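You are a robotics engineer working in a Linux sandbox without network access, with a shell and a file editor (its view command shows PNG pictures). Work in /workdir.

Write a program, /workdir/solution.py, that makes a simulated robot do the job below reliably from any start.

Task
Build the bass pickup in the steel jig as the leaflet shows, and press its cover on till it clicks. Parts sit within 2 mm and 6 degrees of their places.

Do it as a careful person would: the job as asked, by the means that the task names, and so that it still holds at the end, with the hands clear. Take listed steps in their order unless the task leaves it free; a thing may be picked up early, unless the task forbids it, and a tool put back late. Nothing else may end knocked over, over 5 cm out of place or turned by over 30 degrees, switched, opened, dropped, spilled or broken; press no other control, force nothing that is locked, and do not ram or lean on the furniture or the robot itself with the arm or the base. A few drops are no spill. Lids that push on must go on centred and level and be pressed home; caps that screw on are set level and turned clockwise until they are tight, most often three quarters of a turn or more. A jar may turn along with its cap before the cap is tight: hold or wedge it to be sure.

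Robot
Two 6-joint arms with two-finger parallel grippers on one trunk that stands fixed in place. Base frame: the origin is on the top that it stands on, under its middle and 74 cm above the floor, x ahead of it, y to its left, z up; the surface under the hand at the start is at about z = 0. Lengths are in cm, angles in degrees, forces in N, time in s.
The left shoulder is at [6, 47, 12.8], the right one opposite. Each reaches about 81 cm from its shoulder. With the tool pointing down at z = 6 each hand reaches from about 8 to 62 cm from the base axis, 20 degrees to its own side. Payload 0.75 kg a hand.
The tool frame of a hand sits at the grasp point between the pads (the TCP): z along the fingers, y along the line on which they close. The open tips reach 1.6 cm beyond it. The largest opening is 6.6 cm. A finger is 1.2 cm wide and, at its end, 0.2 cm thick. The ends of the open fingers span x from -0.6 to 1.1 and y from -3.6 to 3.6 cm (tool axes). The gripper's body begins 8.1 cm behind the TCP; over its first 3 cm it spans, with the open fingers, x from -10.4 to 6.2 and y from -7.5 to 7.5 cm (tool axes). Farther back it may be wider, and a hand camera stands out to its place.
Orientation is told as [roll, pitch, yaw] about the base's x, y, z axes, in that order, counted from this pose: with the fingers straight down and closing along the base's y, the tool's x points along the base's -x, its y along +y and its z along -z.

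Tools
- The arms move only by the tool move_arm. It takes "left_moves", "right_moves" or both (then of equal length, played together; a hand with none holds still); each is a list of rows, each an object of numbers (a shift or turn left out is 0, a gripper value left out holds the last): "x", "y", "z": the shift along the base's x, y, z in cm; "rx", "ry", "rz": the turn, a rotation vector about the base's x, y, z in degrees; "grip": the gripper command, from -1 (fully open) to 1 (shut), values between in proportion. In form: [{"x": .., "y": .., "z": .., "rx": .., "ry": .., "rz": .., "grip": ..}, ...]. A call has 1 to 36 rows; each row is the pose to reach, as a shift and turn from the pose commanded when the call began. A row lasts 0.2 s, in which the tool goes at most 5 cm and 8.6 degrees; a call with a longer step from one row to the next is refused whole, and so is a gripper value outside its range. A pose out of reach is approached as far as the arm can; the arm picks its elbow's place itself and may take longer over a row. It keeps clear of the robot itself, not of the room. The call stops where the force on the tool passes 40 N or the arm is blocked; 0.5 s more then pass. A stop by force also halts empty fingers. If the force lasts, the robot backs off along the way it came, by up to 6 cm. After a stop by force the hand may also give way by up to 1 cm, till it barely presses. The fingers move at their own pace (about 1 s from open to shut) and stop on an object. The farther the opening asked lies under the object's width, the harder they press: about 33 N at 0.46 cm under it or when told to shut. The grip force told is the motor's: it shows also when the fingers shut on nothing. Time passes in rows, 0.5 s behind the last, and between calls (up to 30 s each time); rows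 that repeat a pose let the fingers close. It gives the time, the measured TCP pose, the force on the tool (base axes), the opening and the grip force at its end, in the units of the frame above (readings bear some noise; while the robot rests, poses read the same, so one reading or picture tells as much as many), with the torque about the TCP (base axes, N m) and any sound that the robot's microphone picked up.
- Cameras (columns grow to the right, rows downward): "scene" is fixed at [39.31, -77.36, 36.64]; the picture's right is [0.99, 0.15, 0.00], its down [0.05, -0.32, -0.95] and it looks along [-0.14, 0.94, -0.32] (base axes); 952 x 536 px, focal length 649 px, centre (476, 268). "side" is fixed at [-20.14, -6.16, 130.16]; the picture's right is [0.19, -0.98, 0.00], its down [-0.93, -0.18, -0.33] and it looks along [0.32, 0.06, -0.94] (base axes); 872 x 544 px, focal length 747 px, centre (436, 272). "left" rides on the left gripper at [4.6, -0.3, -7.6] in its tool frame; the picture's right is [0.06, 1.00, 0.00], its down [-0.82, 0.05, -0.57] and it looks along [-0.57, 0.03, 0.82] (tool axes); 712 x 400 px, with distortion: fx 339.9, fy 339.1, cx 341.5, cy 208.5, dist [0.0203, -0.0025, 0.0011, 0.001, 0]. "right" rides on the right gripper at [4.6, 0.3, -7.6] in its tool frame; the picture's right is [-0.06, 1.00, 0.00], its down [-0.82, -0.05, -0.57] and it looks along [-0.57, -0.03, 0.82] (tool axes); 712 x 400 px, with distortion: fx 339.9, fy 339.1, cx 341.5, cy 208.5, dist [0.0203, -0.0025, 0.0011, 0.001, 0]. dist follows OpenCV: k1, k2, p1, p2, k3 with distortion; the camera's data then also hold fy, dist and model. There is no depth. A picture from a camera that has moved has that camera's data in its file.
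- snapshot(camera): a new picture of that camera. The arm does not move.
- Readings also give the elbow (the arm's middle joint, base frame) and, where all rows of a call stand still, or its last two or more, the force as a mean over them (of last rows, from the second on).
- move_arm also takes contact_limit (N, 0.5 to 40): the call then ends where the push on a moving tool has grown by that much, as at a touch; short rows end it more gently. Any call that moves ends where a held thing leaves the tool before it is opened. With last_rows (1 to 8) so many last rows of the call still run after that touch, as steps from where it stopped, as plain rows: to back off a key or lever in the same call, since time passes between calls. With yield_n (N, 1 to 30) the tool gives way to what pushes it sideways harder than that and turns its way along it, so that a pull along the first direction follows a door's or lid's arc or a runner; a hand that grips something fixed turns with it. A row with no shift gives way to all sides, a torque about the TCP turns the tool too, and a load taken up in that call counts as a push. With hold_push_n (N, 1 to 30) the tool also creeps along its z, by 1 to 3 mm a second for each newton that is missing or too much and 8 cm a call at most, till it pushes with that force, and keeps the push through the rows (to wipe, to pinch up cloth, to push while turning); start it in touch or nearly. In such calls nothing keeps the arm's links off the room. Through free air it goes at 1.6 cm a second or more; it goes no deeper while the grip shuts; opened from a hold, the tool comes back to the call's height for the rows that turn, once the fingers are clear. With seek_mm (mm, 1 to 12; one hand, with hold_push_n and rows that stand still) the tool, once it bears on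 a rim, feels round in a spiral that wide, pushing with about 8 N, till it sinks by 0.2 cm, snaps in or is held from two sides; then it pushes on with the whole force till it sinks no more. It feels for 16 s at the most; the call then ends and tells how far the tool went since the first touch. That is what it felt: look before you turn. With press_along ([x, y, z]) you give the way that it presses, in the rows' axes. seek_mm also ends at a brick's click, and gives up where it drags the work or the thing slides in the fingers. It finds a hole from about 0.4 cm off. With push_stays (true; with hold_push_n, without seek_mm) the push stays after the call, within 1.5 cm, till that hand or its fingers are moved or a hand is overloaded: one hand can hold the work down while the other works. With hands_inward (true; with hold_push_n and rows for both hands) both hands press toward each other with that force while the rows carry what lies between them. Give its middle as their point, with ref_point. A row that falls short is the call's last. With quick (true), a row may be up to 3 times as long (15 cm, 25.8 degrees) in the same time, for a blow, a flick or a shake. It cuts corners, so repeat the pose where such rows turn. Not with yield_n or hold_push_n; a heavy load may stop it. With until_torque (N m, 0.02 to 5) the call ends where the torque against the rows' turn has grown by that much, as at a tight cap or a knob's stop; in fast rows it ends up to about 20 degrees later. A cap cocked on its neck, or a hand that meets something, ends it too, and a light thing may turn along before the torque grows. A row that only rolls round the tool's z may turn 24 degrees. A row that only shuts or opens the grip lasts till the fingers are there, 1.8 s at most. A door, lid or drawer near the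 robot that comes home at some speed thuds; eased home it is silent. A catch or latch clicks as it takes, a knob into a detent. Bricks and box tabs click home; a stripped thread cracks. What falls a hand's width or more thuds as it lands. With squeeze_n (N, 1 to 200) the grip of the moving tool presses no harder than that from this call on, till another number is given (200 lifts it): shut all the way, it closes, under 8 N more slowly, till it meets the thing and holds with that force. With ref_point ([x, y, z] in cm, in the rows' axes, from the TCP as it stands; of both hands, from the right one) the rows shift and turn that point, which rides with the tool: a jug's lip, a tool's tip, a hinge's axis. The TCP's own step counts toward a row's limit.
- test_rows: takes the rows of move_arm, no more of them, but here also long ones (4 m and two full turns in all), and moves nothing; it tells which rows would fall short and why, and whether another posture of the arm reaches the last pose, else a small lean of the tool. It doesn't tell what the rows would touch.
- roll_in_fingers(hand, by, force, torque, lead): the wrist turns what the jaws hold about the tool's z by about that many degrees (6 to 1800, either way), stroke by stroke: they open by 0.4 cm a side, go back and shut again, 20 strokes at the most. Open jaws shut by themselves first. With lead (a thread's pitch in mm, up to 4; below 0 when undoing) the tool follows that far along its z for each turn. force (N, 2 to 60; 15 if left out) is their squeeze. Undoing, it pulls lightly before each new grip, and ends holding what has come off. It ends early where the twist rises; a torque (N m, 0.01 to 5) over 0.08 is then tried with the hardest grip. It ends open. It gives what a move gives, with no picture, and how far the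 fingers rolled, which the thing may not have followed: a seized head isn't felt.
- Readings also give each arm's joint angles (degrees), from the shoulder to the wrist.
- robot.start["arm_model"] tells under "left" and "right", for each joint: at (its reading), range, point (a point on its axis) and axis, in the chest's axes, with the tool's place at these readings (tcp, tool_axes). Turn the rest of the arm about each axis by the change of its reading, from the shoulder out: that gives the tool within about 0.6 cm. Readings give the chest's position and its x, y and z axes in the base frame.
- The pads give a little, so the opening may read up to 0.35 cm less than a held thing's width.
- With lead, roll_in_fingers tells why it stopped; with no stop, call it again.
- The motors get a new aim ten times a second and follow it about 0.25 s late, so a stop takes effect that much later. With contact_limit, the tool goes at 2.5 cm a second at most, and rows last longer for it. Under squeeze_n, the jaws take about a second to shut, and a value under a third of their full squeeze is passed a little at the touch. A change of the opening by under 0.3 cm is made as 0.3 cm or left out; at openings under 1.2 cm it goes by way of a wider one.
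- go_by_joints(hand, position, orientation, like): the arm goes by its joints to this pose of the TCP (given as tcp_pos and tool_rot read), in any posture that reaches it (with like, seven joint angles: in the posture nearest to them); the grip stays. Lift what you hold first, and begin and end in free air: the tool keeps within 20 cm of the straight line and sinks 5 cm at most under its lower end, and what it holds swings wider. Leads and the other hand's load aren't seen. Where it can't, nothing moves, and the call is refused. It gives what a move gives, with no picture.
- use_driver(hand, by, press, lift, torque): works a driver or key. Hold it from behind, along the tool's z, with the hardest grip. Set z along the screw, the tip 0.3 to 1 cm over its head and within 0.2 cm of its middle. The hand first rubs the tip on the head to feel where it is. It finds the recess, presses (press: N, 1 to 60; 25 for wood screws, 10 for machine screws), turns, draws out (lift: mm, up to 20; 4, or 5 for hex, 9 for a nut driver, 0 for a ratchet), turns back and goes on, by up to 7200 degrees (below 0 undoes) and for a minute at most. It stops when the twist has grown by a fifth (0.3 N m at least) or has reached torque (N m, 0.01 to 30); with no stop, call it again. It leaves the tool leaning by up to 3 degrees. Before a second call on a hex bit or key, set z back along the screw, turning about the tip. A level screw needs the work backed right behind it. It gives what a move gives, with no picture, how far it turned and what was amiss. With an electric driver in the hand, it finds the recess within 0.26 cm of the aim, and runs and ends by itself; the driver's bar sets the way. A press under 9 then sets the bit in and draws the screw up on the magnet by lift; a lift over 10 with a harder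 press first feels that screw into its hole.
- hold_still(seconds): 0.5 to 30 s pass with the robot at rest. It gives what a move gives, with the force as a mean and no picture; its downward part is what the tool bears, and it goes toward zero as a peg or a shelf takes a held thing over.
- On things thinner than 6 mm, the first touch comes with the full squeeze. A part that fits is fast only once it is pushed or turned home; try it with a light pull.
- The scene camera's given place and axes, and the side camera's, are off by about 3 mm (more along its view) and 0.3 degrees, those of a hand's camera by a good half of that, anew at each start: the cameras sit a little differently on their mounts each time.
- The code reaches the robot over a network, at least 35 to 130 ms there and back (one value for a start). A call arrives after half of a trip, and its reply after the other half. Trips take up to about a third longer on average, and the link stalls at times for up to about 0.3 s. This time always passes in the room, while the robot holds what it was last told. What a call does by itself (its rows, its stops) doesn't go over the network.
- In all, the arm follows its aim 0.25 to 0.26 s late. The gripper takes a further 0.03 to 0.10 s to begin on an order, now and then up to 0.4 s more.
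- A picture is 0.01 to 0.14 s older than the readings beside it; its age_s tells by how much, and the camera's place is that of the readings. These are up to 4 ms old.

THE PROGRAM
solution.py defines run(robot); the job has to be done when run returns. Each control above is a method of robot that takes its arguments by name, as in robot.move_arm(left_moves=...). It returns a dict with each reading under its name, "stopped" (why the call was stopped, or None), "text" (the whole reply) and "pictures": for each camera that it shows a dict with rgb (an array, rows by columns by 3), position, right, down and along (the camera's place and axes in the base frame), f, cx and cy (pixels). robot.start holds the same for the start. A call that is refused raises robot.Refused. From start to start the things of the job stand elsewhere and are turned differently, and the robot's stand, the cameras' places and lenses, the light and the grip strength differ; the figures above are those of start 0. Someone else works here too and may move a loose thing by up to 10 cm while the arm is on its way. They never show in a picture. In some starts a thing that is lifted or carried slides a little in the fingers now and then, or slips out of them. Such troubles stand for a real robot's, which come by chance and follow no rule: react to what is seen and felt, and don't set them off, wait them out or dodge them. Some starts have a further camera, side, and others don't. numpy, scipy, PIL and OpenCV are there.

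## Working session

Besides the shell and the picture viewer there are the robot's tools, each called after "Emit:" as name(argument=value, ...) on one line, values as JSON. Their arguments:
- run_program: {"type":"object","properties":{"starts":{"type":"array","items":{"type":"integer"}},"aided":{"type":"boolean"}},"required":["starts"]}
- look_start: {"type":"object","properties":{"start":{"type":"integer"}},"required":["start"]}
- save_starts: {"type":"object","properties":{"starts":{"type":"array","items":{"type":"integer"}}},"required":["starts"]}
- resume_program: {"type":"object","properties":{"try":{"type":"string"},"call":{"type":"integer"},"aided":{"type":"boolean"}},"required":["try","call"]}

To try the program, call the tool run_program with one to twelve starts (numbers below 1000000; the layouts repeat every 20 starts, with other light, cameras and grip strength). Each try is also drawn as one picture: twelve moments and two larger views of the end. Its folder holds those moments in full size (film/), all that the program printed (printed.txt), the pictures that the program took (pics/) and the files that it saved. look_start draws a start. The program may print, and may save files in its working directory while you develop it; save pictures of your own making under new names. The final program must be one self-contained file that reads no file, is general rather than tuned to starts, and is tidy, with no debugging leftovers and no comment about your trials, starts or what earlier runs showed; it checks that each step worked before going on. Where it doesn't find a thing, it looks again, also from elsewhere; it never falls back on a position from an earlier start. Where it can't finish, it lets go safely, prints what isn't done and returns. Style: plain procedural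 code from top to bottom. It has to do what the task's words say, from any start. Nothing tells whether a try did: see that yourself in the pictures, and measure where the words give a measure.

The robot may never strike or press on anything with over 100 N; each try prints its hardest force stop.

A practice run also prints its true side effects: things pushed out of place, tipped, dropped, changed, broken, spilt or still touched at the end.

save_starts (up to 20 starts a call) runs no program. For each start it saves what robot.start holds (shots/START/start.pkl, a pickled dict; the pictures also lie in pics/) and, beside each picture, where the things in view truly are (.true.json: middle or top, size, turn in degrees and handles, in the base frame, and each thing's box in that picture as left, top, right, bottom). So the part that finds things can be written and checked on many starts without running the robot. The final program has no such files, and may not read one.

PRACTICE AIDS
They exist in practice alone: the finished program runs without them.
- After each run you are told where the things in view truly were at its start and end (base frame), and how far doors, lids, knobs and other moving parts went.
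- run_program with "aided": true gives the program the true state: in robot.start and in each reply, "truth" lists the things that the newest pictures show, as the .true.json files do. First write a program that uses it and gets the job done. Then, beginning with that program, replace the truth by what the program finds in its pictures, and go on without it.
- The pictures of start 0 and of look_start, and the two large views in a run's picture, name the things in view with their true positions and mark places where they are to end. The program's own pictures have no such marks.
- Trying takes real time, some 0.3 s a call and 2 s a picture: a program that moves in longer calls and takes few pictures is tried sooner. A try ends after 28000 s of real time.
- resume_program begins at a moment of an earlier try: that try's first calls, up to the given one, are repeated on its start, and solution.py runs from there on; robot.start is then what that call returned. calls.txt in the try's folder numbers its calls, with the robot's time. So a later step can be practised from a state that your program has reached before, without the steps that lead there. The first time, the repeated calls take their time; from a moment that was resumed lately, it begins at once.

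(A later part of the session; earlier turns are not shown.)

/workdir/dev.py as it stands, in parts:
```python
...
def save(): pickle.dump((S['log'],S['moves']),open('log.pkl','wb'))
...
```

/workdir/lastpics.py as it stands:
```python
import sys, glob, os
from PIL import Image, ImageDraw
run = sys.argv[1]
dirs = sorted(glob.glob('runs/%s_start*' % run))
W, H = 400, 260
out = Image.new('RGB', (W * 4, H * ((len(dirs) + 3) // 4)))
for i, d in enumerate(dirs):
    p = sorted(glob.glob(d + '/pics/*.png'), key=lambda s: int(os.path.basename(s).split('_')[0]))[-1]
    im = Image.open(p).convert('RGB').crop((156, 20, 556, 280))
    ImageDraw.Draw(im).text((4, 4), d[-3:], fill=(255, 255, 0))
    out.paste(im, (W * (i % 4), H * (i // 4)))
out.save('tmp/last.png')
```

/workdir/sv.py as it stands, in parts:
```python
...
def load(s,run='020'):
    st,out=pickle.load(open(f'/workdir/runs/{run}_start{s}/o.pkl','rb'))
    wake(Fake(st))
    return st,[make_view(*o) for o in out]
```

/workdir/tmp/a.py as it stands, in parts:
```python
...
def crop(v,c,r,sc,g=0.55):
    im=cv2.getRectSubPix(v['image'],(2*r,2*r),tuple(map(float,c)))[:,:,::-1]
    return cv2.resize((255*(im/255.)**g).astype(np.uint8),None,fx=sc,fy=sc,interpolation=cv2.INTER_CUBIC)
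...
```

View /workdir/runs/075_start543/film.png

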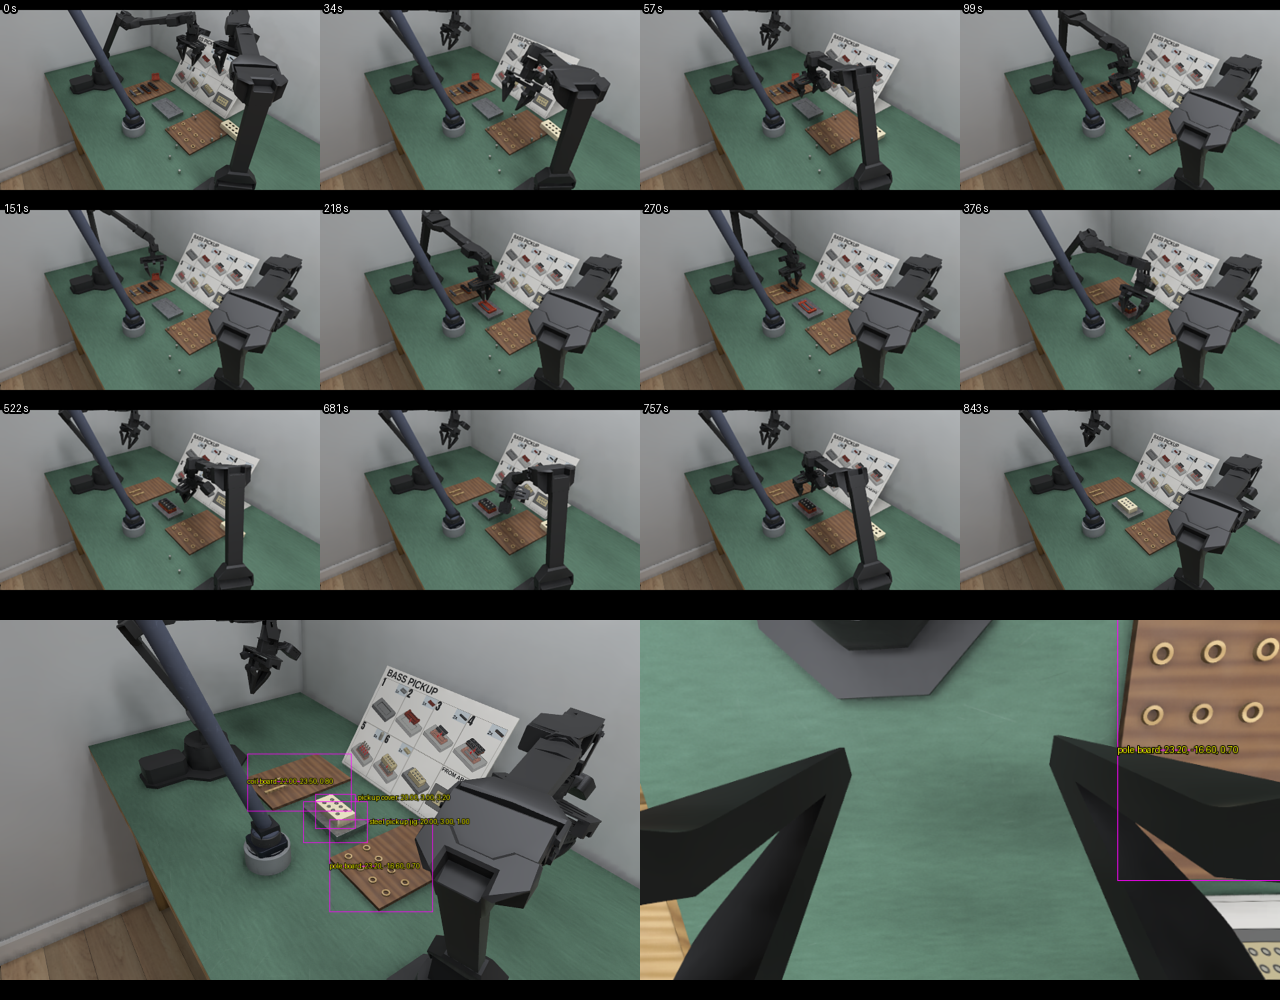

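View /workdir/tmp/last.png

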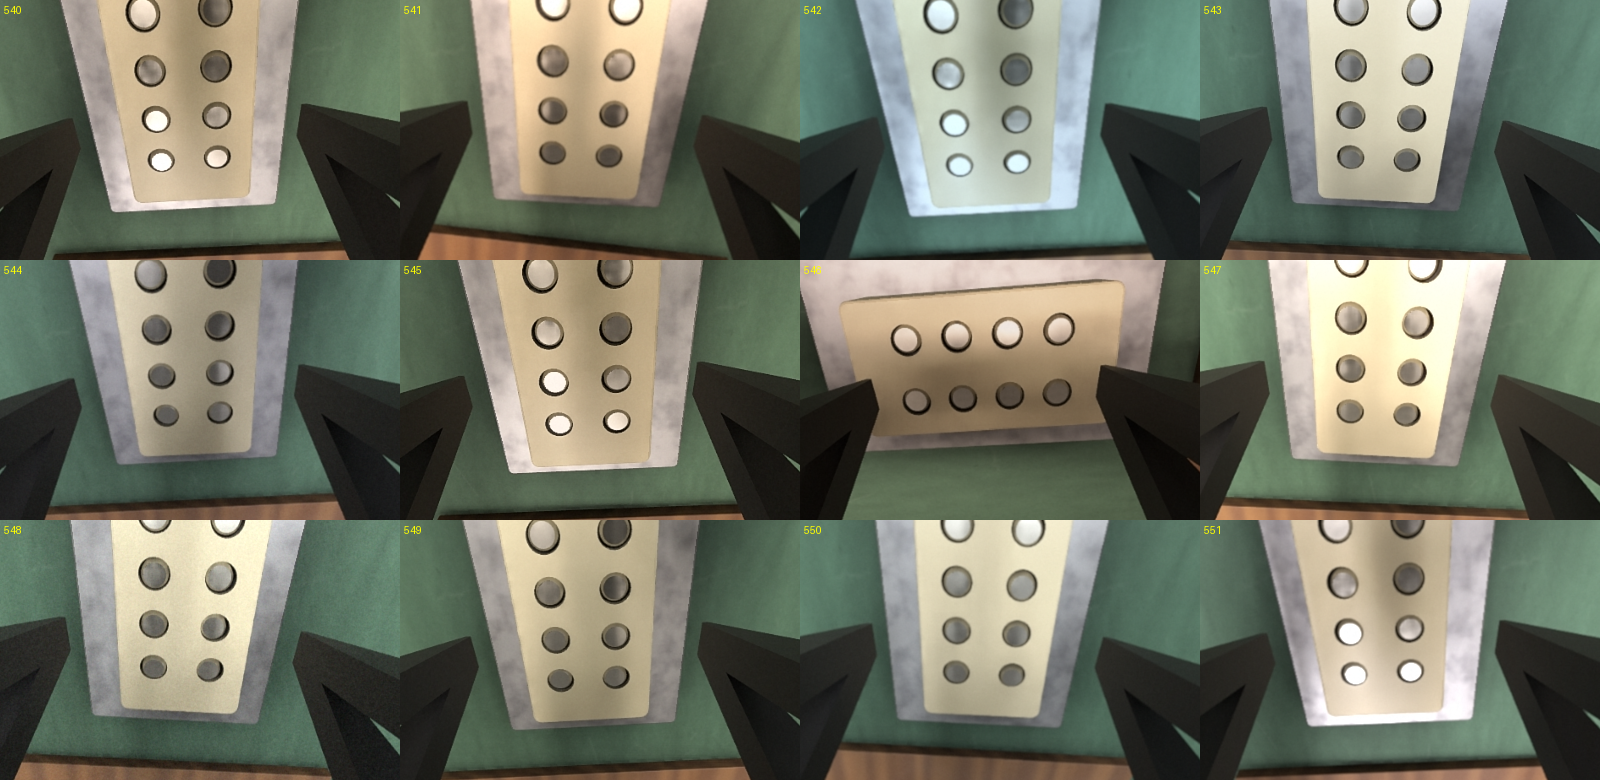

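View /workdir/runs/075_start548/film.png

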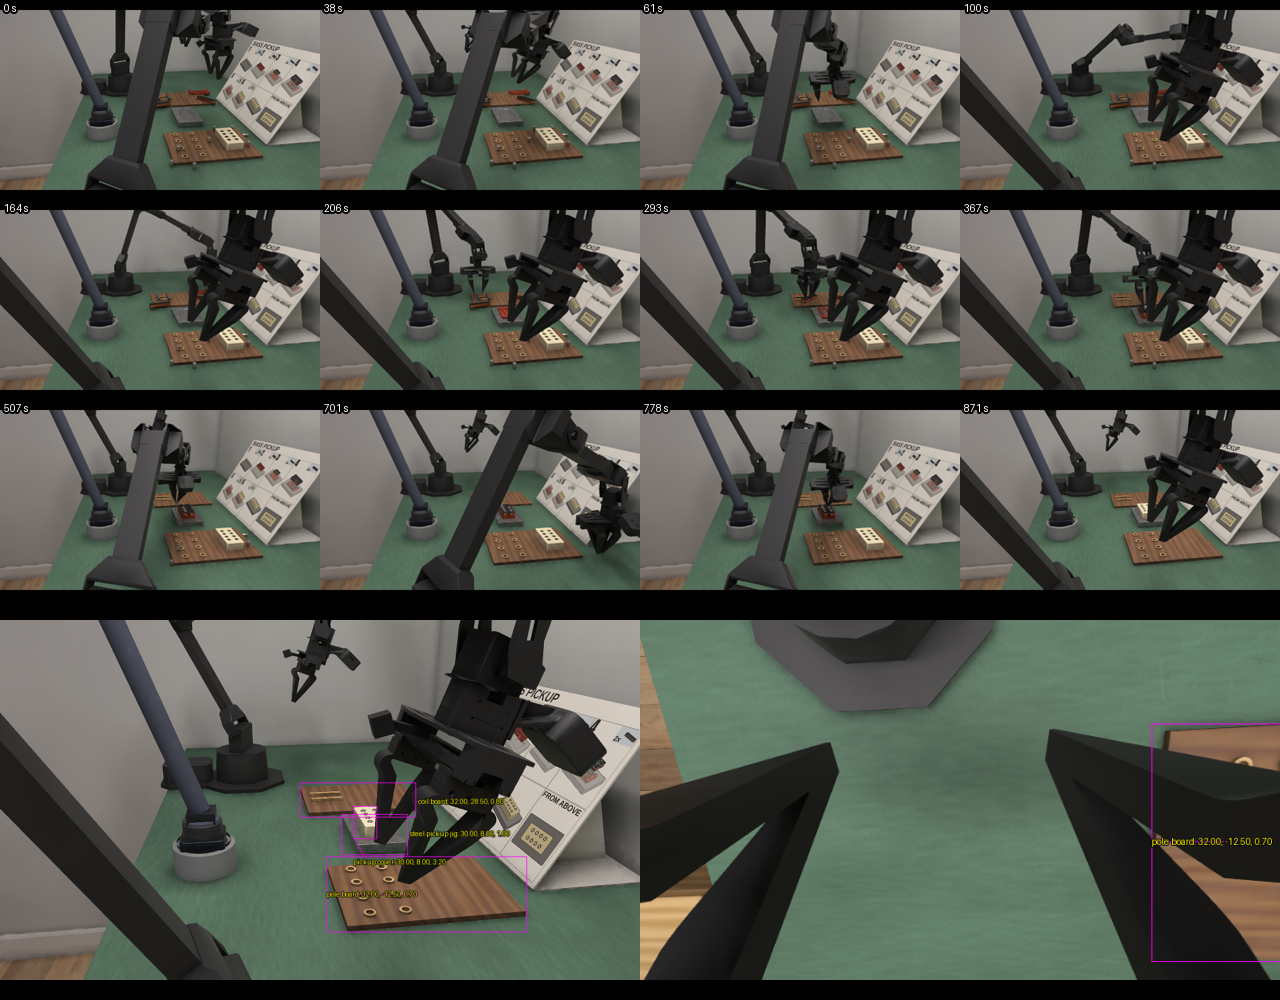

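Emit:
run_program(starts=[552,553,554,555,556,557,558,559,566,573,576,583])

```text
start 552: the program ran to its end; ended at 998 s after 521 calls; force stops 0; side effects: none; picture: runs/076_start552/film.png
truly, at the start (base frame, cm): base plate middle [18.4, 31.9, 1.6], turned -5.0 degrees; ferrite bar middle [17.9, 22.6, 2.0], turned -95.0 degrees; wound coil middle [31.0, 21.1, 1.6], turned 141.0 degrees; ferrite bar middle [22.5, 22.2, 2.0], turned -95.0 degrees; wound coil middle [38.6, 30.5, 1.3], turned 42.0 degrees; pole piece middle [40.6, -10.6, 0.9], turned -70.0 degrees; pole piece middle [15.1, -15.8, 1.8], turned 57.0 degrees; pole piece middle [13.3, -20.2, 0.9], turned -124.0 degrees; pole piece middle [10.1, -18.0, 0.9], turned -134.0 degrees; pole piece middle [22.1, -8.0, 0.5], turned 60.0 degrees; pole piece middle [38.0, -27.2, 0.9], turned -78.0 degrees; pole piece middle [29.0, -23.6, 1.8], turned -145.0 degrees; pole piece middle [13.4, -7.8, 0.5], turned 88.0 degrees; pickup cover middle [34.9, -15.4, 2.1], turned -99.0 degrees; coil board middle [27.7, 21.7, 0.8], turned -95.0 degrees; leaflet middle [52.5, 3.0, 13.3], turned -90.0 degrees
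truly, at the end (base frame, cm): base plate middle [25.0, 3.0, 2.6], turned 90.0 degrees; ferrite bar middle [26.2, 3.0, 2.4], turned -90.0 degrees; wound coil middle [23.8, 3.0, 3.5], turned -90.0 degrees; ferrite bar middle [23.8, 3.1, 2.4], turned -90.0 degrees; wound coil middle [26.1, 3.1, 3.5], turned 90.0 degrees; pole piece middle [26.1, 0.3, 3.7], turned -157.0 degrees; pole piece middle [23.8, 2.1, 3.7], turned 58.0 degrees; pole piece middle [23.8, 3.9, 3.7], turned 147.0 degrees; pole piece middle [26.1, 2.1, 3.7], turned -163.0 degrees; pole piece middle [26.1, 5.8, 3.7], turned -88.0 degrees; pole piece middle [23.8, 5.7, 3.7], turned -62.0 degrees; pole piece middle [23.8, 0.3, 3.7], turned 120.0 degrees; pole piece middle [26.1, 3.9, 3.7], turned 104.0 degrees; pickup cover middle [25.0, 3.0, 3.2], turned 90.0 degrees; coil board middle [27.7, 21.7, 0.8], turned -95.0 degrees; pole board middle [27.0, -17.5, 0.7], turned -90.0 degrees
the bar is held so that the fingers have no room
the pole is not where it was
The pickup is built and its cover has clicked home.

start 553: the program ran to its end; ended at 762 s after 407 calls; force stops 0; side effects: none; picture: runs/076_start553/film.png
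truly, at the start (base frame, cm): base plate middle [26.6, 28.1, 1.8], turned -88.0 degrees; ferrite bar middle [8.0, 27.3, 2.0], turned -88.0 degrees; wound coil middle [28.9, 36.9, 1.5], turned -157.0 degrees; ferrite bar middle [12.6, 27.5, 2.0], turned -88.0 degrees; wound coil middle [20.8, 27.8, 1.6], turned -88.0 degrees; pole piece middle [15.8, -21.9, 0.9], turned 131.0 degrees; pole piece middle [0.8, -20.3, 0.9], turned 49.0 degrees; pole piece middle [2.3, -16.7, 0.9], turned -101.0 degrees; pole piece middle [10.3, -25.1, 0.9], turned 7.0 degrees; pole piece middle [16.7, -14.4, 1.8], turned -115.0 degrees; pole piece middle [17.1, -17.8, 1.8], turned -83.0 degrees; pole piece middle [24.3, -20.0, 1.8], turned 42.0 degrees; pole piece middle [15.0, -4.2, 1.8], turned 118.0 degrees; pickup cover middle [24.7, -12.3, 2.1], turned -176.0 degrees; leaflet middle [42.8, 11.1, 13.3], turned -91.0 degrees; pole board middle [17.0, -12.5, 0.7], turned -90.0 degrees
truly, at the end (base frame, cm): base plate middle [15.0, 8.0, 2.6], turned -90.0 degrees; ferrite bar middle [16.1, 8.0, 2.4], turned -90.0 degrees; wound coil middle [13.8, 8.0, 3.5], turned -90.0 degrees; ferrite bar middle [13.8, 8.0, 2.4], turned 90.0 degrees; wound coil middle [16.1, 8.0, 3.5], turned 90.0 degrees; pole piece middle [16.1, 5.3, 3.7], turned -8.0 degrees; pole piece middle [16.1, 8.9, 3.7], turned -12.0 degrees; pole piece middle [16.1, 10.7, 3.7], turned -175.0 degrees; pole piece middle [16.2, 7.1, 3.7], turned -48.0 degrees; pole piece middle [13.8, 10.7, 3.7], turned -90.0 degrees; pole piece middle [13.8, 7.1, 3.7], turned -135.0 degrees; pole piece middle [13.8, 5.3, 3.7], turned -10.0 degrees; pole piece middle [13.8, 8.9, 3.7], turned -163.0 degrees; pickup cover middle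 [15.0, 8.0, 3.2], turned 90.0 degrees; coil board middle [17.8, 27.7, 0.8], turned -88.0 degrees; pole board middle [17.0, -12.5, 0.7], turned -90.0 degrees
The pickup is built and its cover has clicked home.

start 554: the program ran to its end; ended at 871 s after 460 calls; force stops 0; side effects: none; picture: runs/076_start554/film.png
truly, at the start (base frame, cm): base plate middle [43.1, 34.3, 1.8], turned -78.0 degrees; ferrite bar middle [22.2, 33.5, 2.0], turned -90.0 degrees; wound coil middle [30.2, 33.5, 1.6], turned -90.0 degrees; ferrite bar middle [26.8, 33.5, 2.0], turned -90.0 degrees; wound coil middle [31.0, 43.0, 1.3], turned -167.0 degrees; pole piece middle [28.6, -11.0, 1.8], turned -98.0 degrees; pole piece middle [14.1, -10.8, 0.9], turned 102.0 degrees; pole piece middle [19.8, -19.0, 0.9], turned 77.0 degrees; pole piece middle [24.4, -9.6, 1.8], turned -117.0 degrees; pole piece middle [28.1, -15.2, 1.8], turned 33.0 degrees; pole piece middle [18.4, 1.8, 0.9], turned -89.0 degrees; pole piece middle [37.3, 0.9, 1.8], turned -110.0 degrees; pole piece middle [33.5, -1.2, 1.8], turned -4.0 degrees; pickup cover middle [35.0, -12.6, 2.1], turned -68.0 degrees; pole board middle [32.0, -7.5, 0.7], turned -90.0 degrees; steel pickup jig middle [30.0, 13.0, 1.0], turned -90.0 degrees
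truly, at the end (base frame, cm): base plate middle [30.0, 13.0, 2.6], turned -90.0 degrees; ferrite bar middle [28.8, 13.0, 2.4], turned 90.0 degrees; wound coil middle [28.8, 13.0, 3.5], turned -90.0 degrees; ferrite bar middle [31.1, 13.0, 2.4], turned -90.0 degrees; wound coil middle [31.1, 13.0, 3.5], turned -90.0 degrees; pole piece middle [28.8, 12.1, 3.7], turned -153.0 degrees; pole piece middle [31.1, 12.1, 3.7], turned 157.0 degrees; pole piece middle [28.8, 15.7, 3.7], turned 83.0 degrees; pole piece middle [31.1, 10.3, 3.7], turned -122.0 degrees; pole piece middle [28.8, 13.9, 3.7], turned 26.0 degrees; pole piece middle [31.1, 15.7, 3.7], turned -1.0 degrees; pole piece middle [31.1, 13.9, 3.7], turned -60.0 degrees; pole piece middle [28.8, 10.3, 3.7], turned 38.0 degrees; pickup cover middle [30.0, 13.0, 3.2], turned 90.0 degrees; coil board middle [32.0, 33.5, 0.8], turned -90.0 degrees; steel pickup jig middle [30.0, 13.0, 1.0], turned -90.0 degrees
The pickup is built and its cover has clicked home.

start 555: the program ran to its end; ended at 873 s after 456 calls; force stops 0; side effects: none; picture: runs/076_start555/film.png
truly, at the start (base frame, cm): base plate middle [35.6, 19.5, 1.7], turned -178.0 degrees; ferrite bar middle [17.2, 28.5, 2.0], turned -90.0 degrees; wound coil middle [36.1, 33.2, 1.6], turned 107.0 degrees; ferrite bar middle [21.8, 28.5, 2.0], turned -90.0 degrees; wound coil middle [30.0, 28.5, 1.6], turned -90.0 degrees; pole piece middle [33.2, -21.8, 0.9], turned -102.0 degrees; pole piece middle [17.1, -26.5, 0.9], turned -83.0 degrees; pole piece middle [12.4, -24.7, 0.9], turned 170.0 degrees; pole piece middle [13.2, -14.6, 0.5], turned -94.0 degrees; pole piece middle [38.6, -10.0, 1.8], turned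 34.0 degrees; pole piece middle [23.0, -20.7, 1.8], turned -18.0 degrees; pole piece middle [26.8, -18.6, 1.8], turned -30.0 degrees; pole piece middle [14.6, -5.2, 1.8], turned 166.0 degrees; pickup cover middle [33.0, -12.5, 2.1], turned -90.0 degrees; pole board middle [27.0, -12.5, 0.7], turned -90.0 degrees; steel pickup jig middle [25.0, 8.0, 1.0], turned -90.0 degrees
truly, at the end (base frame, cm): base plate middle [25.0, 8.0, 2.6], turned 90.0 degrees; ferrite bar middle [26.1, 8.0, 2.4], turned -90.0 degrees; wound coil middle [23.8, 8.0, 3.4], turned 90.0 degrees; ferrite bar middle [23.8, 8.0, 2.4], turned -90.0 degrees; wound coil middle [26.1, 8.1, 3.5], turned -90.0 degrees; pole piece middle [23.8, 8.9, 3.7], turned -88.0 degrees; pole piece middle [23.8, 10.7, 3.7], turned -175.0 degrees; pole piece middle [26.1, 9.0, 3.7], turned 84.0 degrees; pole piece middle [26.1, 10.8, 3.7], turned 80.0 degrees; pole piece middle [26.1, 7.2, 3.7], turned -129.0 degrees; pole piece middle [23.8, 7.1, 3.7], turned -112.0 degrees; pole piece middle [23.8, 5.3, 3.7], turned -120.0 degrees; pole piece middle [26.1, 5.4, 3.7], turned 90.0 degrees; pickup cover middle [25.0, 8.0, 3.2], turned -90.0 degrees; coil board middle [27.0, 28.5, 0.8], turned -90.0 degrees; pole board middle [27.0, -12.5, 0.7], turned -90.0 degrees
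The pickup is built and its cover has clicked home.

start 556: the program ran to its end; ended at 810 s after 455 calls; force stops 0; side effects: none; picture: runs/076_start556/film.png
truly, at the start (base frame, cm): base plate middle [25.8, 23.5, 1.8], turned -90.0 degrees; ferrite bar middle [7.2, 23.5, 2.0], turned -90.0 degrees; wound coil middle [30.1, 30.8, 1.5], turned -179.0 degrees; ferrite bar middle [11.8, 23.5, 2.0], turned -90.0 degrees; wound coil middle [18.6, 15.4, 1.6], turned -14.0 degrees; pole piece middle [14.2, -16.6, 1.8], turned -174.0 degrees; pole piece middle [10.0, -32.4, 0.9], turned -32.0 degrees; pole piece middle [2.1, -25.6, 0.9], turned 45.0 degrees; pole piece middle [5.8, -28.7, 0.9], turned 153.0 degrees; pole piece middle [17.9, -13.2, 1.8], turned -151.0 degrees; pole piece middle [17.1, -9.1, 1.8], turned -98.0 degrees; pole piece middle [25.2, -22.4, 1.8], turned -103.0 degrees; pole piece middle [28.2, -22.3, 1.8], turned -157.0 degrees; pickup cover middle [23.6, -15.2, 2.1], turned -87.0 degrees; leaflet middle [42.7, 3.3, 13.3], turned -90.0 degrees; steel pickup jig middle [15.0, 3.0, 1.0], turned -90.0 degrees
truly, at the end (base frame, cm): base plate middle [15.0, 3.0, 2.6], turned -90.0 degrees; ferrite bar middle [13.8, 3.1, 2.4], turned -90.0 degrees; wound coil middle [13.8, 3.0, 3.5], turned 90.0 degrees; ferrite bar middle [16.1, 3.0, 2.4], turned -89.0 degrees; wound coil middle [16.1, 3.0, 3.5], turned 90.0 degrees; pole piece middle [13.8, 3.9, 3.7], turned 136.0 degrees; pole piece middle [16.1, 2.1, 3.7], turned -151.0 degrees; pole piece middle [16.1, 3.9, 3.7], turned -32.0 degrees; pole piece middle [16.1, 5.7, 3.7], turned 63.0 degrees; pole piece middle [13.8, 5.7, 3.7], turned 166.0 degrees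; pole piece middle [16.1, 0.3, 3.7], turned -153.0 degrees; pole piece middle [13.8, 0.3, 3.7], turned -67.0 degrees; pole piece middle [13.8, 2.1, 3.7], turned 48.0 degrees; pickup cover middle [15.0, 3.0, 3.2], turned -90.0 degrees; coil board middle [17.0, 23.5, 0.8], turned -90.0 degrees; pole board middle [17.6, -15.6, 0.7], turned -87.0 degrees
the left arm cannot reach there
The pickup is built and its cover has clicked home.

start 557: the program ran to its end; ended at 826 s after 431 calls; force stops 0; side effects: none; picture: runs/076_start557/film.png
truly, at the start (base frame, cm): base plate middle [30.4, 28.3, 1.8], turned 95.0 degrees; ferrite bar middle [12.2, 23.5, 2.0], turned -90.0 degrees; wound coil middle [18.1, 31.9, 1.6], turned -173.0 degrees; ferrite bar middle [16.8, 23.5, 2.0], turned -90.0 degrees; wound coil middle [32.3, 15.4, 1.6], turned 42.0 degrees; pole piece middle [21.2, -17.9, 1.8], turned 80.0 degrees; pole piece middle [7.6, -32.4, 0.9], turned -136.0 degrees; pole piece middle [14.4, -30.0, 0.9], turned -173.0 degrees; pole piece middle [15.2, -20.0, 1.8], turned -50.0 degrees; pole piece middle [20.6, -7.9, 0.5], turned -1.0 degrees; pole piece middle [22.9, -23.4, 1.8], turned -163.0 degrees; pole piece middle [30.8, -19.9, 1.8], turned -25.0 degrees; pole piece middle [8.5, -14.1, 0.9], turned -36.0 degrees; pickup cover middle [28.6, -12.6, 2.1], turned 150.0 degrees; leaflet middle [47.5, 3.0, 13.3], turned -90.0 degrees; pole board middle [22.0, -17.5, 0.7], turned -90.0 degrees
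truly, at the end (base frame, cm): base plate middle [20.0, 3.0, 2.6], turned 90.0 degrees; ferrite bar middle [18.9, 3.0, 2.4], turned -89.0 degrees; wound coil middle [18.9, 3.0, 3.5], turned -90.0 degrees; ferrite bar middle [21.2, 3.0, 2.4], turned -90.0 degrees; wound coil middle [21.2, 3.0, 3.5], turned -90.0 degrees; pole piece middle [18.9, 2.1, 3.7], turned 13.0 degrees; pole piece middle [21.2, 3.9, 3.7], turned 72.0 degrees; pole piece middle [21.2, 0.3, 3.7], turned -146.0 degrees; pole piece middle [18.9, 5.7, 3.7], turned -129.0 degrees; pole piece middle [21.2, 5.7, 3.7], turned 136.0 degrees; pole piece middle [18.9, 0.3, 3.7], turned 123.0 degrees; pole piece middle [18.9, 3.9, 3.7], turned -161.0 degrees; pole piece middle [21.2, 2.1, 3.7], turned -124.0 degrees; pickup cover middle [20.0, 3.0, 3.2], turned 90.0 degrees; coil board middle [22.0, 23.5, 0.8], turned -90.0 degrees; pole board middle [22.0, -17.5, 0.7], turned -90.0 degrees
The pickup is built and its cover has clicked home.

start 558: the program ran to its end; ended at 758 s after 401 calls; force stops 0; side effects: none; picture: runs/076_start558/film.png
truly, at the start (base frame, cm): base plate middle [38.2, 9.4, 1.7], turned -77.0 degrees; ferrite bar middle [17.2, 18.5, 2.0], turned -90.0 degrees; wound coil middle [16.7, 10.6, 1.6], turned -180.0 degrees; ferrite bar middle [21.8, 18.5, 2.0], turned -90.0 degrees; wound coil middle [30.2, 13.3, 1.6], turned -87.0 degrees; pole piece middle [21.6, -21.3, 1.8], turned 27.0 degrees; pole piece middle [10.7, -22.9, 0.9], turned 118.0 degrees; pole piece middle [16.0, -30.7, 1.8], turned -25.0 degrees; pole piece middle [11.7, -34.4, 0.9], turned 121.0 degrees; pole piece middle [40.3, -13.7, 0.9], turned 179.0 degrees; pole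 piece middle [35.4, -29.9, 1.8], turned 1.0 degrees; pole piece middle [37.8, -18.9, 1.8], turned 19.0 degrees; pole piece middle [26.6, -16.0, 1.8], turned -50.0 degrees; pickup cover middle [28.6, -23.4, 2.1], turned 7.0 degrees; coil board middle [27.0, 18.5, 0.8], turned -90.0 degrees; pole board middle [27.0, -22.5, 0.7], turned -90.0 degrees
truly, at the end (base frame, cm): base plate middle [25.0, -2.0, 2.6], turned -90.0 degrees; ferrite bar middle [26.2, -2.0, 2.4], turned 90.0 degrees; wound coil middle [26.2, -1.9, 3.5], turned -90.0 degrees; ferrite bar middle [23.9, -2.0, 2.4], turned -90.0 degrees; wound coil middle [23.9, -2.0, 3.5], turned -90.0 degrees; pole piece middle [23.9, -4.7, 3.7], turned 117.0 degrees; pole piece middle [26.2, -2.9, 3.7], turned -151.0 degrees; pole piece middle [26.2, -4.7, 3.7], turned 2.0 degrees; pole piece middle [26.2, -1.0, 3.7], turned -30.0 degrees; pole piece middle [23.9, 0.7, 3.7], turned 73.0 degrees; pole piece middle [26.2, 0.8, 3.7], turned -89.0 degrees; pole piece middle [23.9, -1.1, 3.7], turned 53.0 degrees; pole piece middle [23.9, -2.9, 3.7], turned 37.0 degrees; pickup cover middle [25.0, -2.0, 3.2], turned 90.0 degrees; pole board middle [27.0, -22.5, 0.7], turned -90.0 degrees; coil board middle [27.0, 18.5, 0.8], turned -90.0 degrees
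The pickup is built and its cover has clicked home.

start 559: the program ran to its end; ended at 820 s after 444 calls; force stops 0; side effects: none; picture: runs/076_start559/film.png
truly, at the start (base frame, cm): base plate middle [30.8, 23.5, 1.8], turned -90.0 degrees; ferrite bar middle [12.2, 23.5, 2.0], turned -90.0 degrees; wound coil middle [29.8, 14.1, 1.1], turned 180.0 degrees; ferrite bar middle [16.8, 23.5, 2.0], turned -90.0 degrees; wound coil middle [35.8, 30.7, 0.7], turned 89.0 degrees; pole piece middle [19.0, -17.1, 1.8], turned -41.0 degrees; pole piece middle [2.7, -23.9, 0.9], turned 53.0 degrees; pole piece middle [6.4, -28.1, 0.9], turned 58.0 degrees; pole piece middle [8.8, -18.9, 0.9], turned -144.0 degrees; pole piece middle [15.6, -8.0, 0.5], turned -11.0 degrees; pole piece middle [21.4, -12.7, 1.8], turned -178.0 degrees; pole piece middle [15.3, -13.8, 1.8], turned 12.0 degrees; pole piece middle [23.8, -23.3, 1.8], turned 167.0 degrees; pickup cover middle [29.7, -12.0, 2.1], turned -134.0 degrees; leaflet middle [47.5, 3.0, 13.3], turned -90.0 degrees; steel pickup jig middle [20.0, 3.0, 1.0], turned -90.0 degrees
truly, at the end (base frame, cm): base plate middle [20.0, 3.0, 2.6], turned 90.0 degrees; ferrite bar middle [18.8, 3.1, 2.4], turned -90.0 degrees; wound coil middle [21.1, 3.1, 3.5], turned -90.0 degrees; ferrite bar middle [21.1, 3.1, 2.4], turned 90.0 degrees; wound coil middle [18.8, 3.1, 3.5], turned -90.0 degrees; pole piece middle [18.8, 4.0, 3.7], turned -115.0 degrees; pole piece middle [21.1, 4.0, 3.7], turned -31.0 degrees; pole piece middle [21.1, 2.2, 3.7], turned -52.0 degrees; pole piece middle [21.1, 0.4, 3.7], turned 121.0 degrees; pole piece middle [21.1, 5.8, 3.7], turned 89.0 degrees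; pole piece middle [18.8, 2.2, 3.7], turned 102.0 degrees; pole piece middle [18.8, 5.8, 3.7], turned -65.0 degrees; pole piece middle [18.8, 0.4, 3.7], turned -119.0 degrees; pickup cover middle [20.0, 3.0, 3.2], turned -90.0 degrees; coil board middle [21.8, 23.5, 0.8], turned -90.0 degrees; pole board middle [22.0, -17.5, 0.7], turned -90.0 degrees
The pickup is built and its cover has clicked home.

start 566: the program ran to its end; ended at 910 s after 485 calls; force stops 0; side effects: none; picture: runs/076_start566/film.png
truly, at the start (base frame, cm): base plate middle [29.8, 26.3, 1.6], turned -157.0 degrees; ferrite bar middle [7.7, 16.7, 2.0], turned -89.0 degrees; wound coil middle [14.2, 26.4, 1.4], turned -111.0 degrees; ferrite bar middle [12.3, 16.7, 2.0], turned -89.0 degrees; wound coil middle [25.6, 15.7, 1.6], turned -153.0 degrees; pole piece middle [23.5, -14.2, 1.8], turned -178.0 degrees; pole piece middle [1.2, -30.5, 0.9], turned -130.0 degrees; pole piece middle [4.1, -34.4, 0.9], turned -47.0 degrees; pole piece middle [10.3, -34.0, 0.9], turned 85.0 degrees; pole piece middle [18.5, -14.3, 1.8], turned -152.0 degrees; pole piece middle [21.5, -29.7, 1.8], turned -86.0 degrees; pole piece middle [28.5, -17.0, 1.8], turned -84.0 degrees; pole piece middle [18.5, -31.2, 0.5], turned -175.0 degrees; pickup cover middle [23.1, -21.6, 2.1], turned -89.0 degrees; leaflet middle [42.5, -2.0, 13.3], turned -90.0 degrees; steel pickup jig middle [15.0, -2.0, 1.0], turned -90.0 degrees
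truly, at the end (base frame, cm): base plate middle [15.0, -2.0, 2.6], turned 90.0 degrees; ferrite bar middle [13.8, -2.0, 2.4], turned -90.0 degrees; wound coil middle [13.8, -2.0, 3.5], turned 90.0 degrees; ferrite bar middle [16.1, -2.0, 2.4], turned -90.0 degrees; wound coil middle [16.1, -2.0, 3.5], turned -90.0 degrees; pole piece middle [13.8, -4.7, 3.7], turned 147.0 degrees; pole piece middle [16.1, -2.9, 3.7], turned 120.0 degrees; pole piece middle [16.1, -4.7, 3.7], turned -164.0 degrees; pole piece middle [16.1, -1.1, 3.7], turned -84.0 degrees; pole piece middle [13.8, 0.7, 3.7], turned 145.0 degrees; pole piece middle [13.8, -1.1, 3.7], turned -150.0 degrees; pole piece middle [13.8, -2.9, 3.7], turned 122.0 degrees; pole piece middle [16.1, 0.7, 3.7], turned 17.0 degrees; pickup cover middle [15.0, -2.0, 3.2], turned 90.0 degrees; pole board middle [17.1, -21.7, 0.7], turned -89.0 degrees; coil board middle [17.5, 16.8, 0.8], turned -89.0 degrees
the left arm cannot reach there
the coil is not where it was
The pickup is built and its cover has clicked home.

start 573: the program ran to its end; ended at 820 s after 422 calls; force stops 0; side effects: none; picture: runs/076_start573/film.png
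truly, at the start (base frame, cm): base plate middle [26.6, 28.1, 1.8], turned -88.0 degrees; ferrite bar middle [8.0, 27.3, 2.0], turned -88.0 degrees; wound coil middle [28.9, 36.9, 1.5], turned -157.0 degrees; ferrite bar middle [12.6, 27.5, 2.0], turned -88.0 degrees; wound coil middle [20.8, 27.8, 1.6], turned -88.0 degrees; pole piece middle [15.8, -21.9, 0.9], turned 131.0 degrees; pole piece middle [0.8, -20.3, 0.9], turned 49.0 degrees; pole piece middle [2.3, -16.7, 0.9], turned -101.0 degrees; pole piece middle [10.3, -25.1, 0.9], turned 7.0 degrees; pole piece middle [16.7, -14.4, 1.8], turned -115.0 degrees; pole piece middle [17.1, -17.8, 1.8], turned -83.0 degrees; pole piece middle [24.3, -20.0, 1.8], turned 41.0 degrees; pole piece middle [15.0, -4.2, 1.8], turned 118.0 degrees; pickup cover middle [24.7, -12.3, 2.1], turned -176.0 degrees; leaflet middle [42.8, 11.1, 13.3], turned -91.0 degrees; steel pickup jig middle [15.0, 8.0, 1.0], turned -90.0 degrees
truly, at the end (base frame, cm): base plate middle [15.0, 8.0, 2.6], turned 90.0 degrees; ferrite bar middle [13.8, 8.0, 2.4], turned -90.0 degrees; wound coil middle [16.1, 8.0, 3.5], turned 90.0 degrees; ferrite bar middle [16.1, 8.0, 2.4], turned 90.0 degrees; wound coil middle [13.8, 8.0, 3.5], turned 90.0 degrees; pole piece middle [16.1, 7.1, 3.7], turned -8.0 degrees; pole piece middle [16.1, 8.9, 3.7], turned -9.0 degrees; pole piece middle [16.1, 10.7, 3.7], turned -177.0 degrees; pole piece middle [16.1, 5.3, 3.7], turned -42.0 degrees; pole piece middle [13.8, 8.9, 3.7], turned -164.0 degrees; pole piece middle [13.8, 7.1, 3.7], turned -135.0 degrees; pole piece middle [13.8, 5.3, 3.7], turned -12.0 degrees; pole piece middle [13.8, 10.6, 3.7], turned -163.0 degrees; pickup cover middle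 [15.0, 8.0, 3.2], turned 90.0 degrees; coil board middle [17.8, 27.7, 0.8], turned -88.0 degrees; pole board middle [17.0, -12.5, 0.7], turned -90.0 degrees
the plate is not where it was
The pickup is built and its cover has clicked home.

start 576: the program ran to its end; ended at 895 s after 516 calls; force stops 0; side effects: none; picture: runs/076_start576/film.png
truly, at the start (base frame, cm): base plate middle [25.8, 23.5, 1.8], turned -90.0 degrees; ferrite bar middle [7.2, 23.5, 2.0], turned -90.0 degrees; wound coil middle [30.1, 30.8, 1.5], turned -180.0 degrees; ferrite bar middle [11.8, 23.5, 2.0], turned -90.0 degrees; wound coil middle [18.6, 15.4, 1.6], turned -14.0 degrees; pole piece middle [14.2, -16.6, 1.8], turned -174.0 degrees; pole piece middle [10.0, -32.4, 0.9], turned -32.0 degrees; pole piece middle [2.0, -25.6, 0.9], turned 45.0 degrees; pole piece middle [5.8, -28.7, 0.9], turned 153.0 degrees; pole piece middle [17.9, -13.2, 1.8], turned -151.0 degrees; pole piece middle [17.1, -9.1, 1.8], turned -98.0 degrees; pole piece middle [25.2, -22.4, 1.8], turned -103.0 degrees; pole piece middle [28.2, -22.3, 1.8], turned -157.0 degrees; pickup cover middle [23.6, -15.2, 2.1], turned -87.0 degrees; leaflet middle [42.7, 3.3, 13.3], turned -90.0 degrees; steel pickup jig middle [15.0, 3.0, 1.0], turned -90.0 degrees
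truly, at the end (base frame, cm): base plate middle [15.0, 3.0, 2.6], turned -90.0 degrees; ferrite bar middle [13.8, 3.0, 2.4], turned 90.0 degrees; wound coil middle [16.1, 3.0, 3.5], turned 90.0 degrees; ferrite bar middle [16.1, 2.9, 2.4], turned -90.0 degrees; wound coil middle [13.8, 3.0, 3.5], turned 90.0 degrees; pole piece middle [13.8, 3.9, 3.7], turned 136.0 degrees; pole piece middle [16.1, 2.1, 3.7], turned -151.0 degrees; pole piece middle [16.1, 5.7, 3.7], turned -32.0 degrees; pole piece middle [16.1, 3.9, 3.7], turned 106.0 degrees; pole piece middle [13.9, 5.6, 3.7], turned 166.0 degrees; pole piece middle [16.1, 0.3, 3.7], turned -153.0 degrees; pole piece middle [13.8, 0.3, 3.7], turned -74.0 degrees; pole piece middle [13.8, 2.1, 3.7], turned 47.0 degrees; pickup cover middle [15.0, 3.0, 3.2], turned -90.0 degrees; coil board middle [17.0, 23.5, 0.8], turned -90.0 degrees; pole board middle [17.5, -15.6, 0.7], turned -87.0 degrees
the bar is held so that the fingers have no room
the left arm cannot reach there
The pickup is built and its cover has clicked home.

start 583: the program ran to its end; ended at 862 s after 466 calls; force stops 0; side effects: none; picture: runs/076_start583/film.png
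truly, at the start (base frame, cm): base plate middle [32.5, 32.4, 1.7], turned 58.0 degrees; ferrite bar middle [12.2, 23.5, 2.0], turned -90.0 degrees; wound coil middle [20.2, 23.5, 1.6], turned -90.0 degrees; ferrite bar middle [16.8, 23.5, 2.0], turned -90.0 degrees; wound coil middle [25.0, 23.5, 1.6], turned -90.0 degrees; pole piece middle [25.9, -10.9, 1.8], turned 54.0 degrees; pole piece middle [3.4, -21.8, 0.9], turned -176.0 degrees; pole piece middle [8.8, -18.9, 0.9], turned -172.0 degrees; pole piece middle [2.4, -28.8, 0.9], turned 8.0 degrees; pole piece middle [22.3, -24.7, 1.8], turned -62.0 degrees; pole piece middle [27.9, -7.2, 0.5], turned -1.0 degrees; pole piece middle [11.6, -9.5, 1.8], turned 22.0 degrees; pole piece middle [27.2, -25.1, 1.8], turned -106.0 degrees; pickup cover middle [33.6, -25.6, 1.8], turned 89.0 degrees; leaflet middle [47.5, 3.0, 13.3], turned -90.0 degrees; pole board middle [23.2, -16.6, 0.7], turned -91.0 degrees
truly, at the end (base frame, cm): base plate middle [20.0, 3.0, 2.6], turned 90.0 degrees; ferrite bar middle [21.2, 2.9, 2.4], turned 90.0 degrees; wound coil middle [18.9, 3.0, 3.5], turned -90.0 degrees; ferrite bar middle [18.9, 3.0, 2.4], turned 90.0 degrees; wound coil middle [21.2, 2.9, 3.5], turned -90.0 degrees; pole piece middle [18.9, 0.3, 3.7], turned 56.0 degrees; pole piece middle [21.2, 3.9, 3.7], turned 90.0 degrees; pole piece middle [18.9, 3.9, 3.7], turned 108.0 degrees; pole piece middle [21.2, 2.1, 3.7], turned -90.0 degrees; pole piece middle [18.9, 5.6, 3.7], turned -136.0 degrees; pole piece middle [21.2, 5.6, 3.7], turned -60.0 degrees; pole piece middle [18.9, 2.1, 3.7], turned 86.0 degrees; pole piece middle [21.2, 0.3, 3.7], turned 142.0 degrees; pickup cover middle [20.0, 3.0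, 3.2], turned 90.0 degrees; coil board middle [22.0, 23.5, 0.8], turned -90.0 degrees; pole board middle [23.2, -16.6, 0.7], turned -91.0 degrees
The pickup is built and its cover has clicked home.
```

```bash
cd /workdir; python3 lastpics.py 076; cmp solution.py runs/076_start552/solution.py && cmp solution.py runs/075_start540/solution.py && echo same; for s in 552 576; do ls runs/076_start$s/pics | wc -l; ls runs/076_start$s/pics | grep png | sed -n 1,75p | tr '\n' ' '; echo; done; ls shots | tr '\n' ' ' | cut -c1-600; grep -l "coil board" shots/{19,39,419}/pics/*.true.json 2>/dev/null | head -3
```

```text
same
328
000_left.png 000_right.png 000_scene.png 000_side.png 004_left.png 007_right.png 009_left.png 012_left.png 014_left.png 017_left.png 019_left.png 022_left.png 026_right.png 028_right.png 031_right.png 033_right.png 036_right.png 038_right.png 041_right.png 043_right.png 051_right.png 055_right.png 058_right.png 062_left.png 066_left.png 074_left.png 078_left.png 080_left.png 083_left.png 085_left.png 093_left.png 095_left.png 097_left.png 100_left.png 102_left.png 104_left.png 109_left.png 111_left.png 113_left.png 120_left.png 123_left.png 125_left.png 127_left.png 132_left.png 134_left.png 136_left.png 143_left.png 147_left.png 149_left.png 152_left.png 155_left.png 158_left.png 160_left.png 162_left.png 164_left.png 166_left.png 168_left.png 172_left.png 184_left.png 188_left.png 190_left.png 197_left.png 199_left.png 201_left.png 204_left.png 206_left.png 211_left.png 214_left.png 216_left.png 224_left.png 227_left.png 229_left.png 232_left.png 234_left.png 238_left.png 
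342
000_left.png 000_right.png 000_scene.png 000_side.png 005_left.png 007_right.png 010_left.png 012_left.png 015_left.png 017_left.png 020_left.png 022_left.png 026_right.png 028_right.png 031_right.png 033_right.png 036_right.png 038_right.png 041_right.png 043_right.png 050_right.png 054_right.png 058_right.png 062_left.png 066_left.png 074_left.png 078_left.png 081_left.png 084_left.png 086_left.png 093_left.png 096_left.png 098_left.png 100_left.png 102_left.png 107_left.png 109_left.png 112_left.png 120_left.png 122_left.png 124_left.png 127_left.png 131_left.png 133_left.png 135_left.png 137_left.png 141_left.png 143_left.png 144_left.png 145_left.png 146_left.png 148_left.png 150_left.png 153_left.png 157_left.png 160_left.png 171_left.png 174_left.png 176_left.png 183_left.png 188_left.png 190_left.png 193_left.png 196_left.png 198_left.png 200_left.png 205_left.png 207_left.png 209_left.png 216_left.png 218_left.png 220_left.png 222_left.png 227_left.png 230_left.png 
0 1 10 11 12 13 14 15 16 17 18 19 2 3 4 400 401 402 403 404 405 406 407 408 409 410 411 412 413 414 415 416 417 418 419 5 6 7 8 9 
```

View /workdir/tmp/last.png

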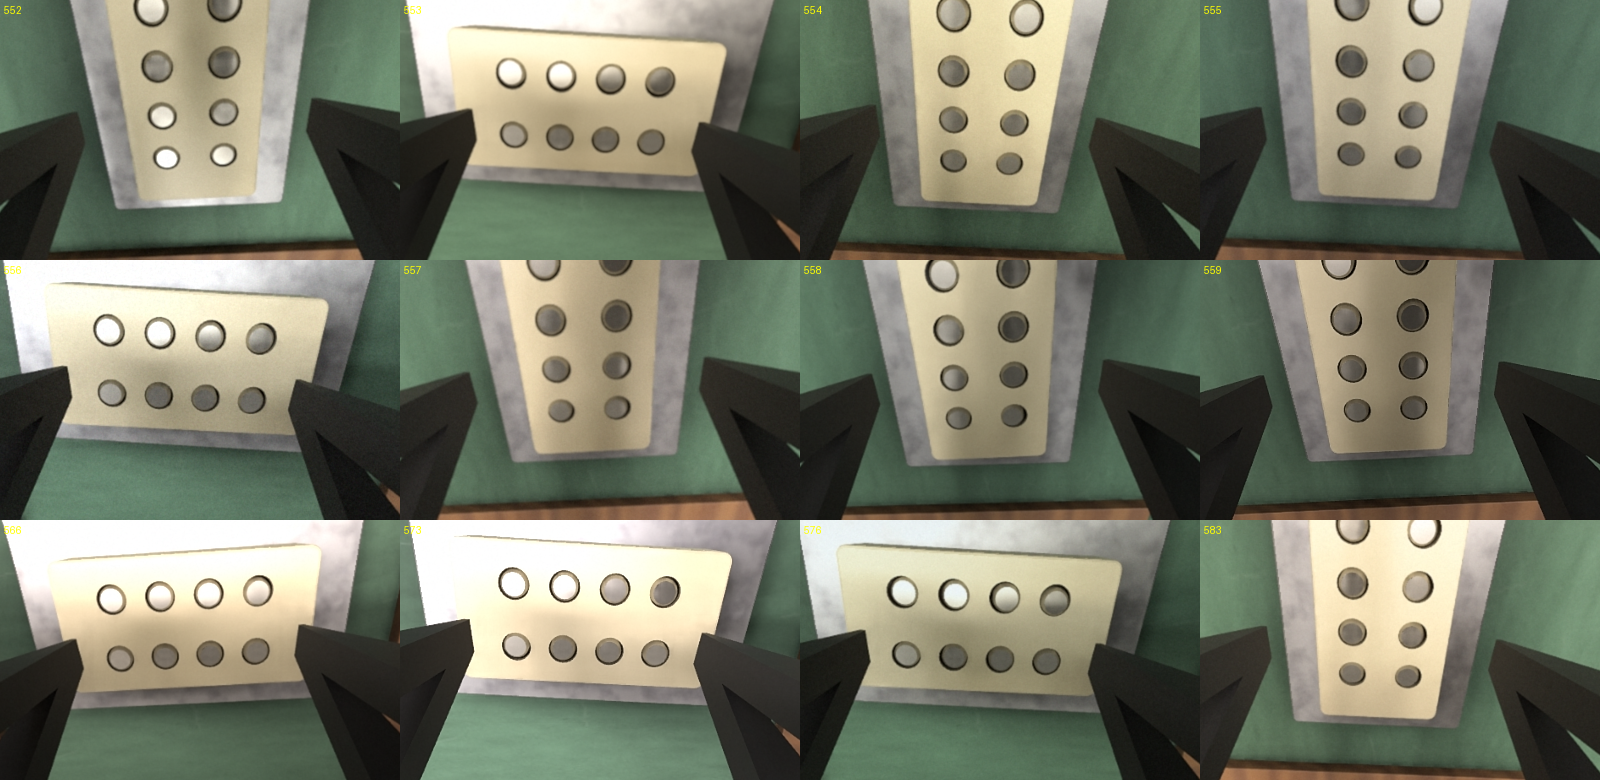

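```bash
cd /workdir; python3 - <<'E'
from PIL import Image, ImageDraw
import json,glob
rows={552:[147,149,155,158,162,166,168,172],576:[133,135,141,143,146,150,157,160]}
W,H=400,225
out=Image.new('RGB',(W*4,H*4))
i=0
for s,ks in rows.items():
    for k in ks:
        im=Image.open(f'runs/076_start{s}/pics/{k:03d}_left.png').convert('RGB').crop((106,40,606,321)).resize((W,H))
        ImageDraw.Draw(im).text((4,4),f'{s} {k}',fill=(255,255,0))
        out.paste(im,(W*(i%4),H*(i//4))); i+=1
out.save('tmp/bars_c16.png')
for s in (19,419):
    for f in glob.glob(f'shots/{s}/**/*.true.json',recursive=True):
        d=json.load(open(f))
        for t in (d if isinstance(d,list) else d.get('things',[])):
            if 'coil board' in str(t): print(s,f,str(t)[:160]); break
E
```

```text
(no output)
```

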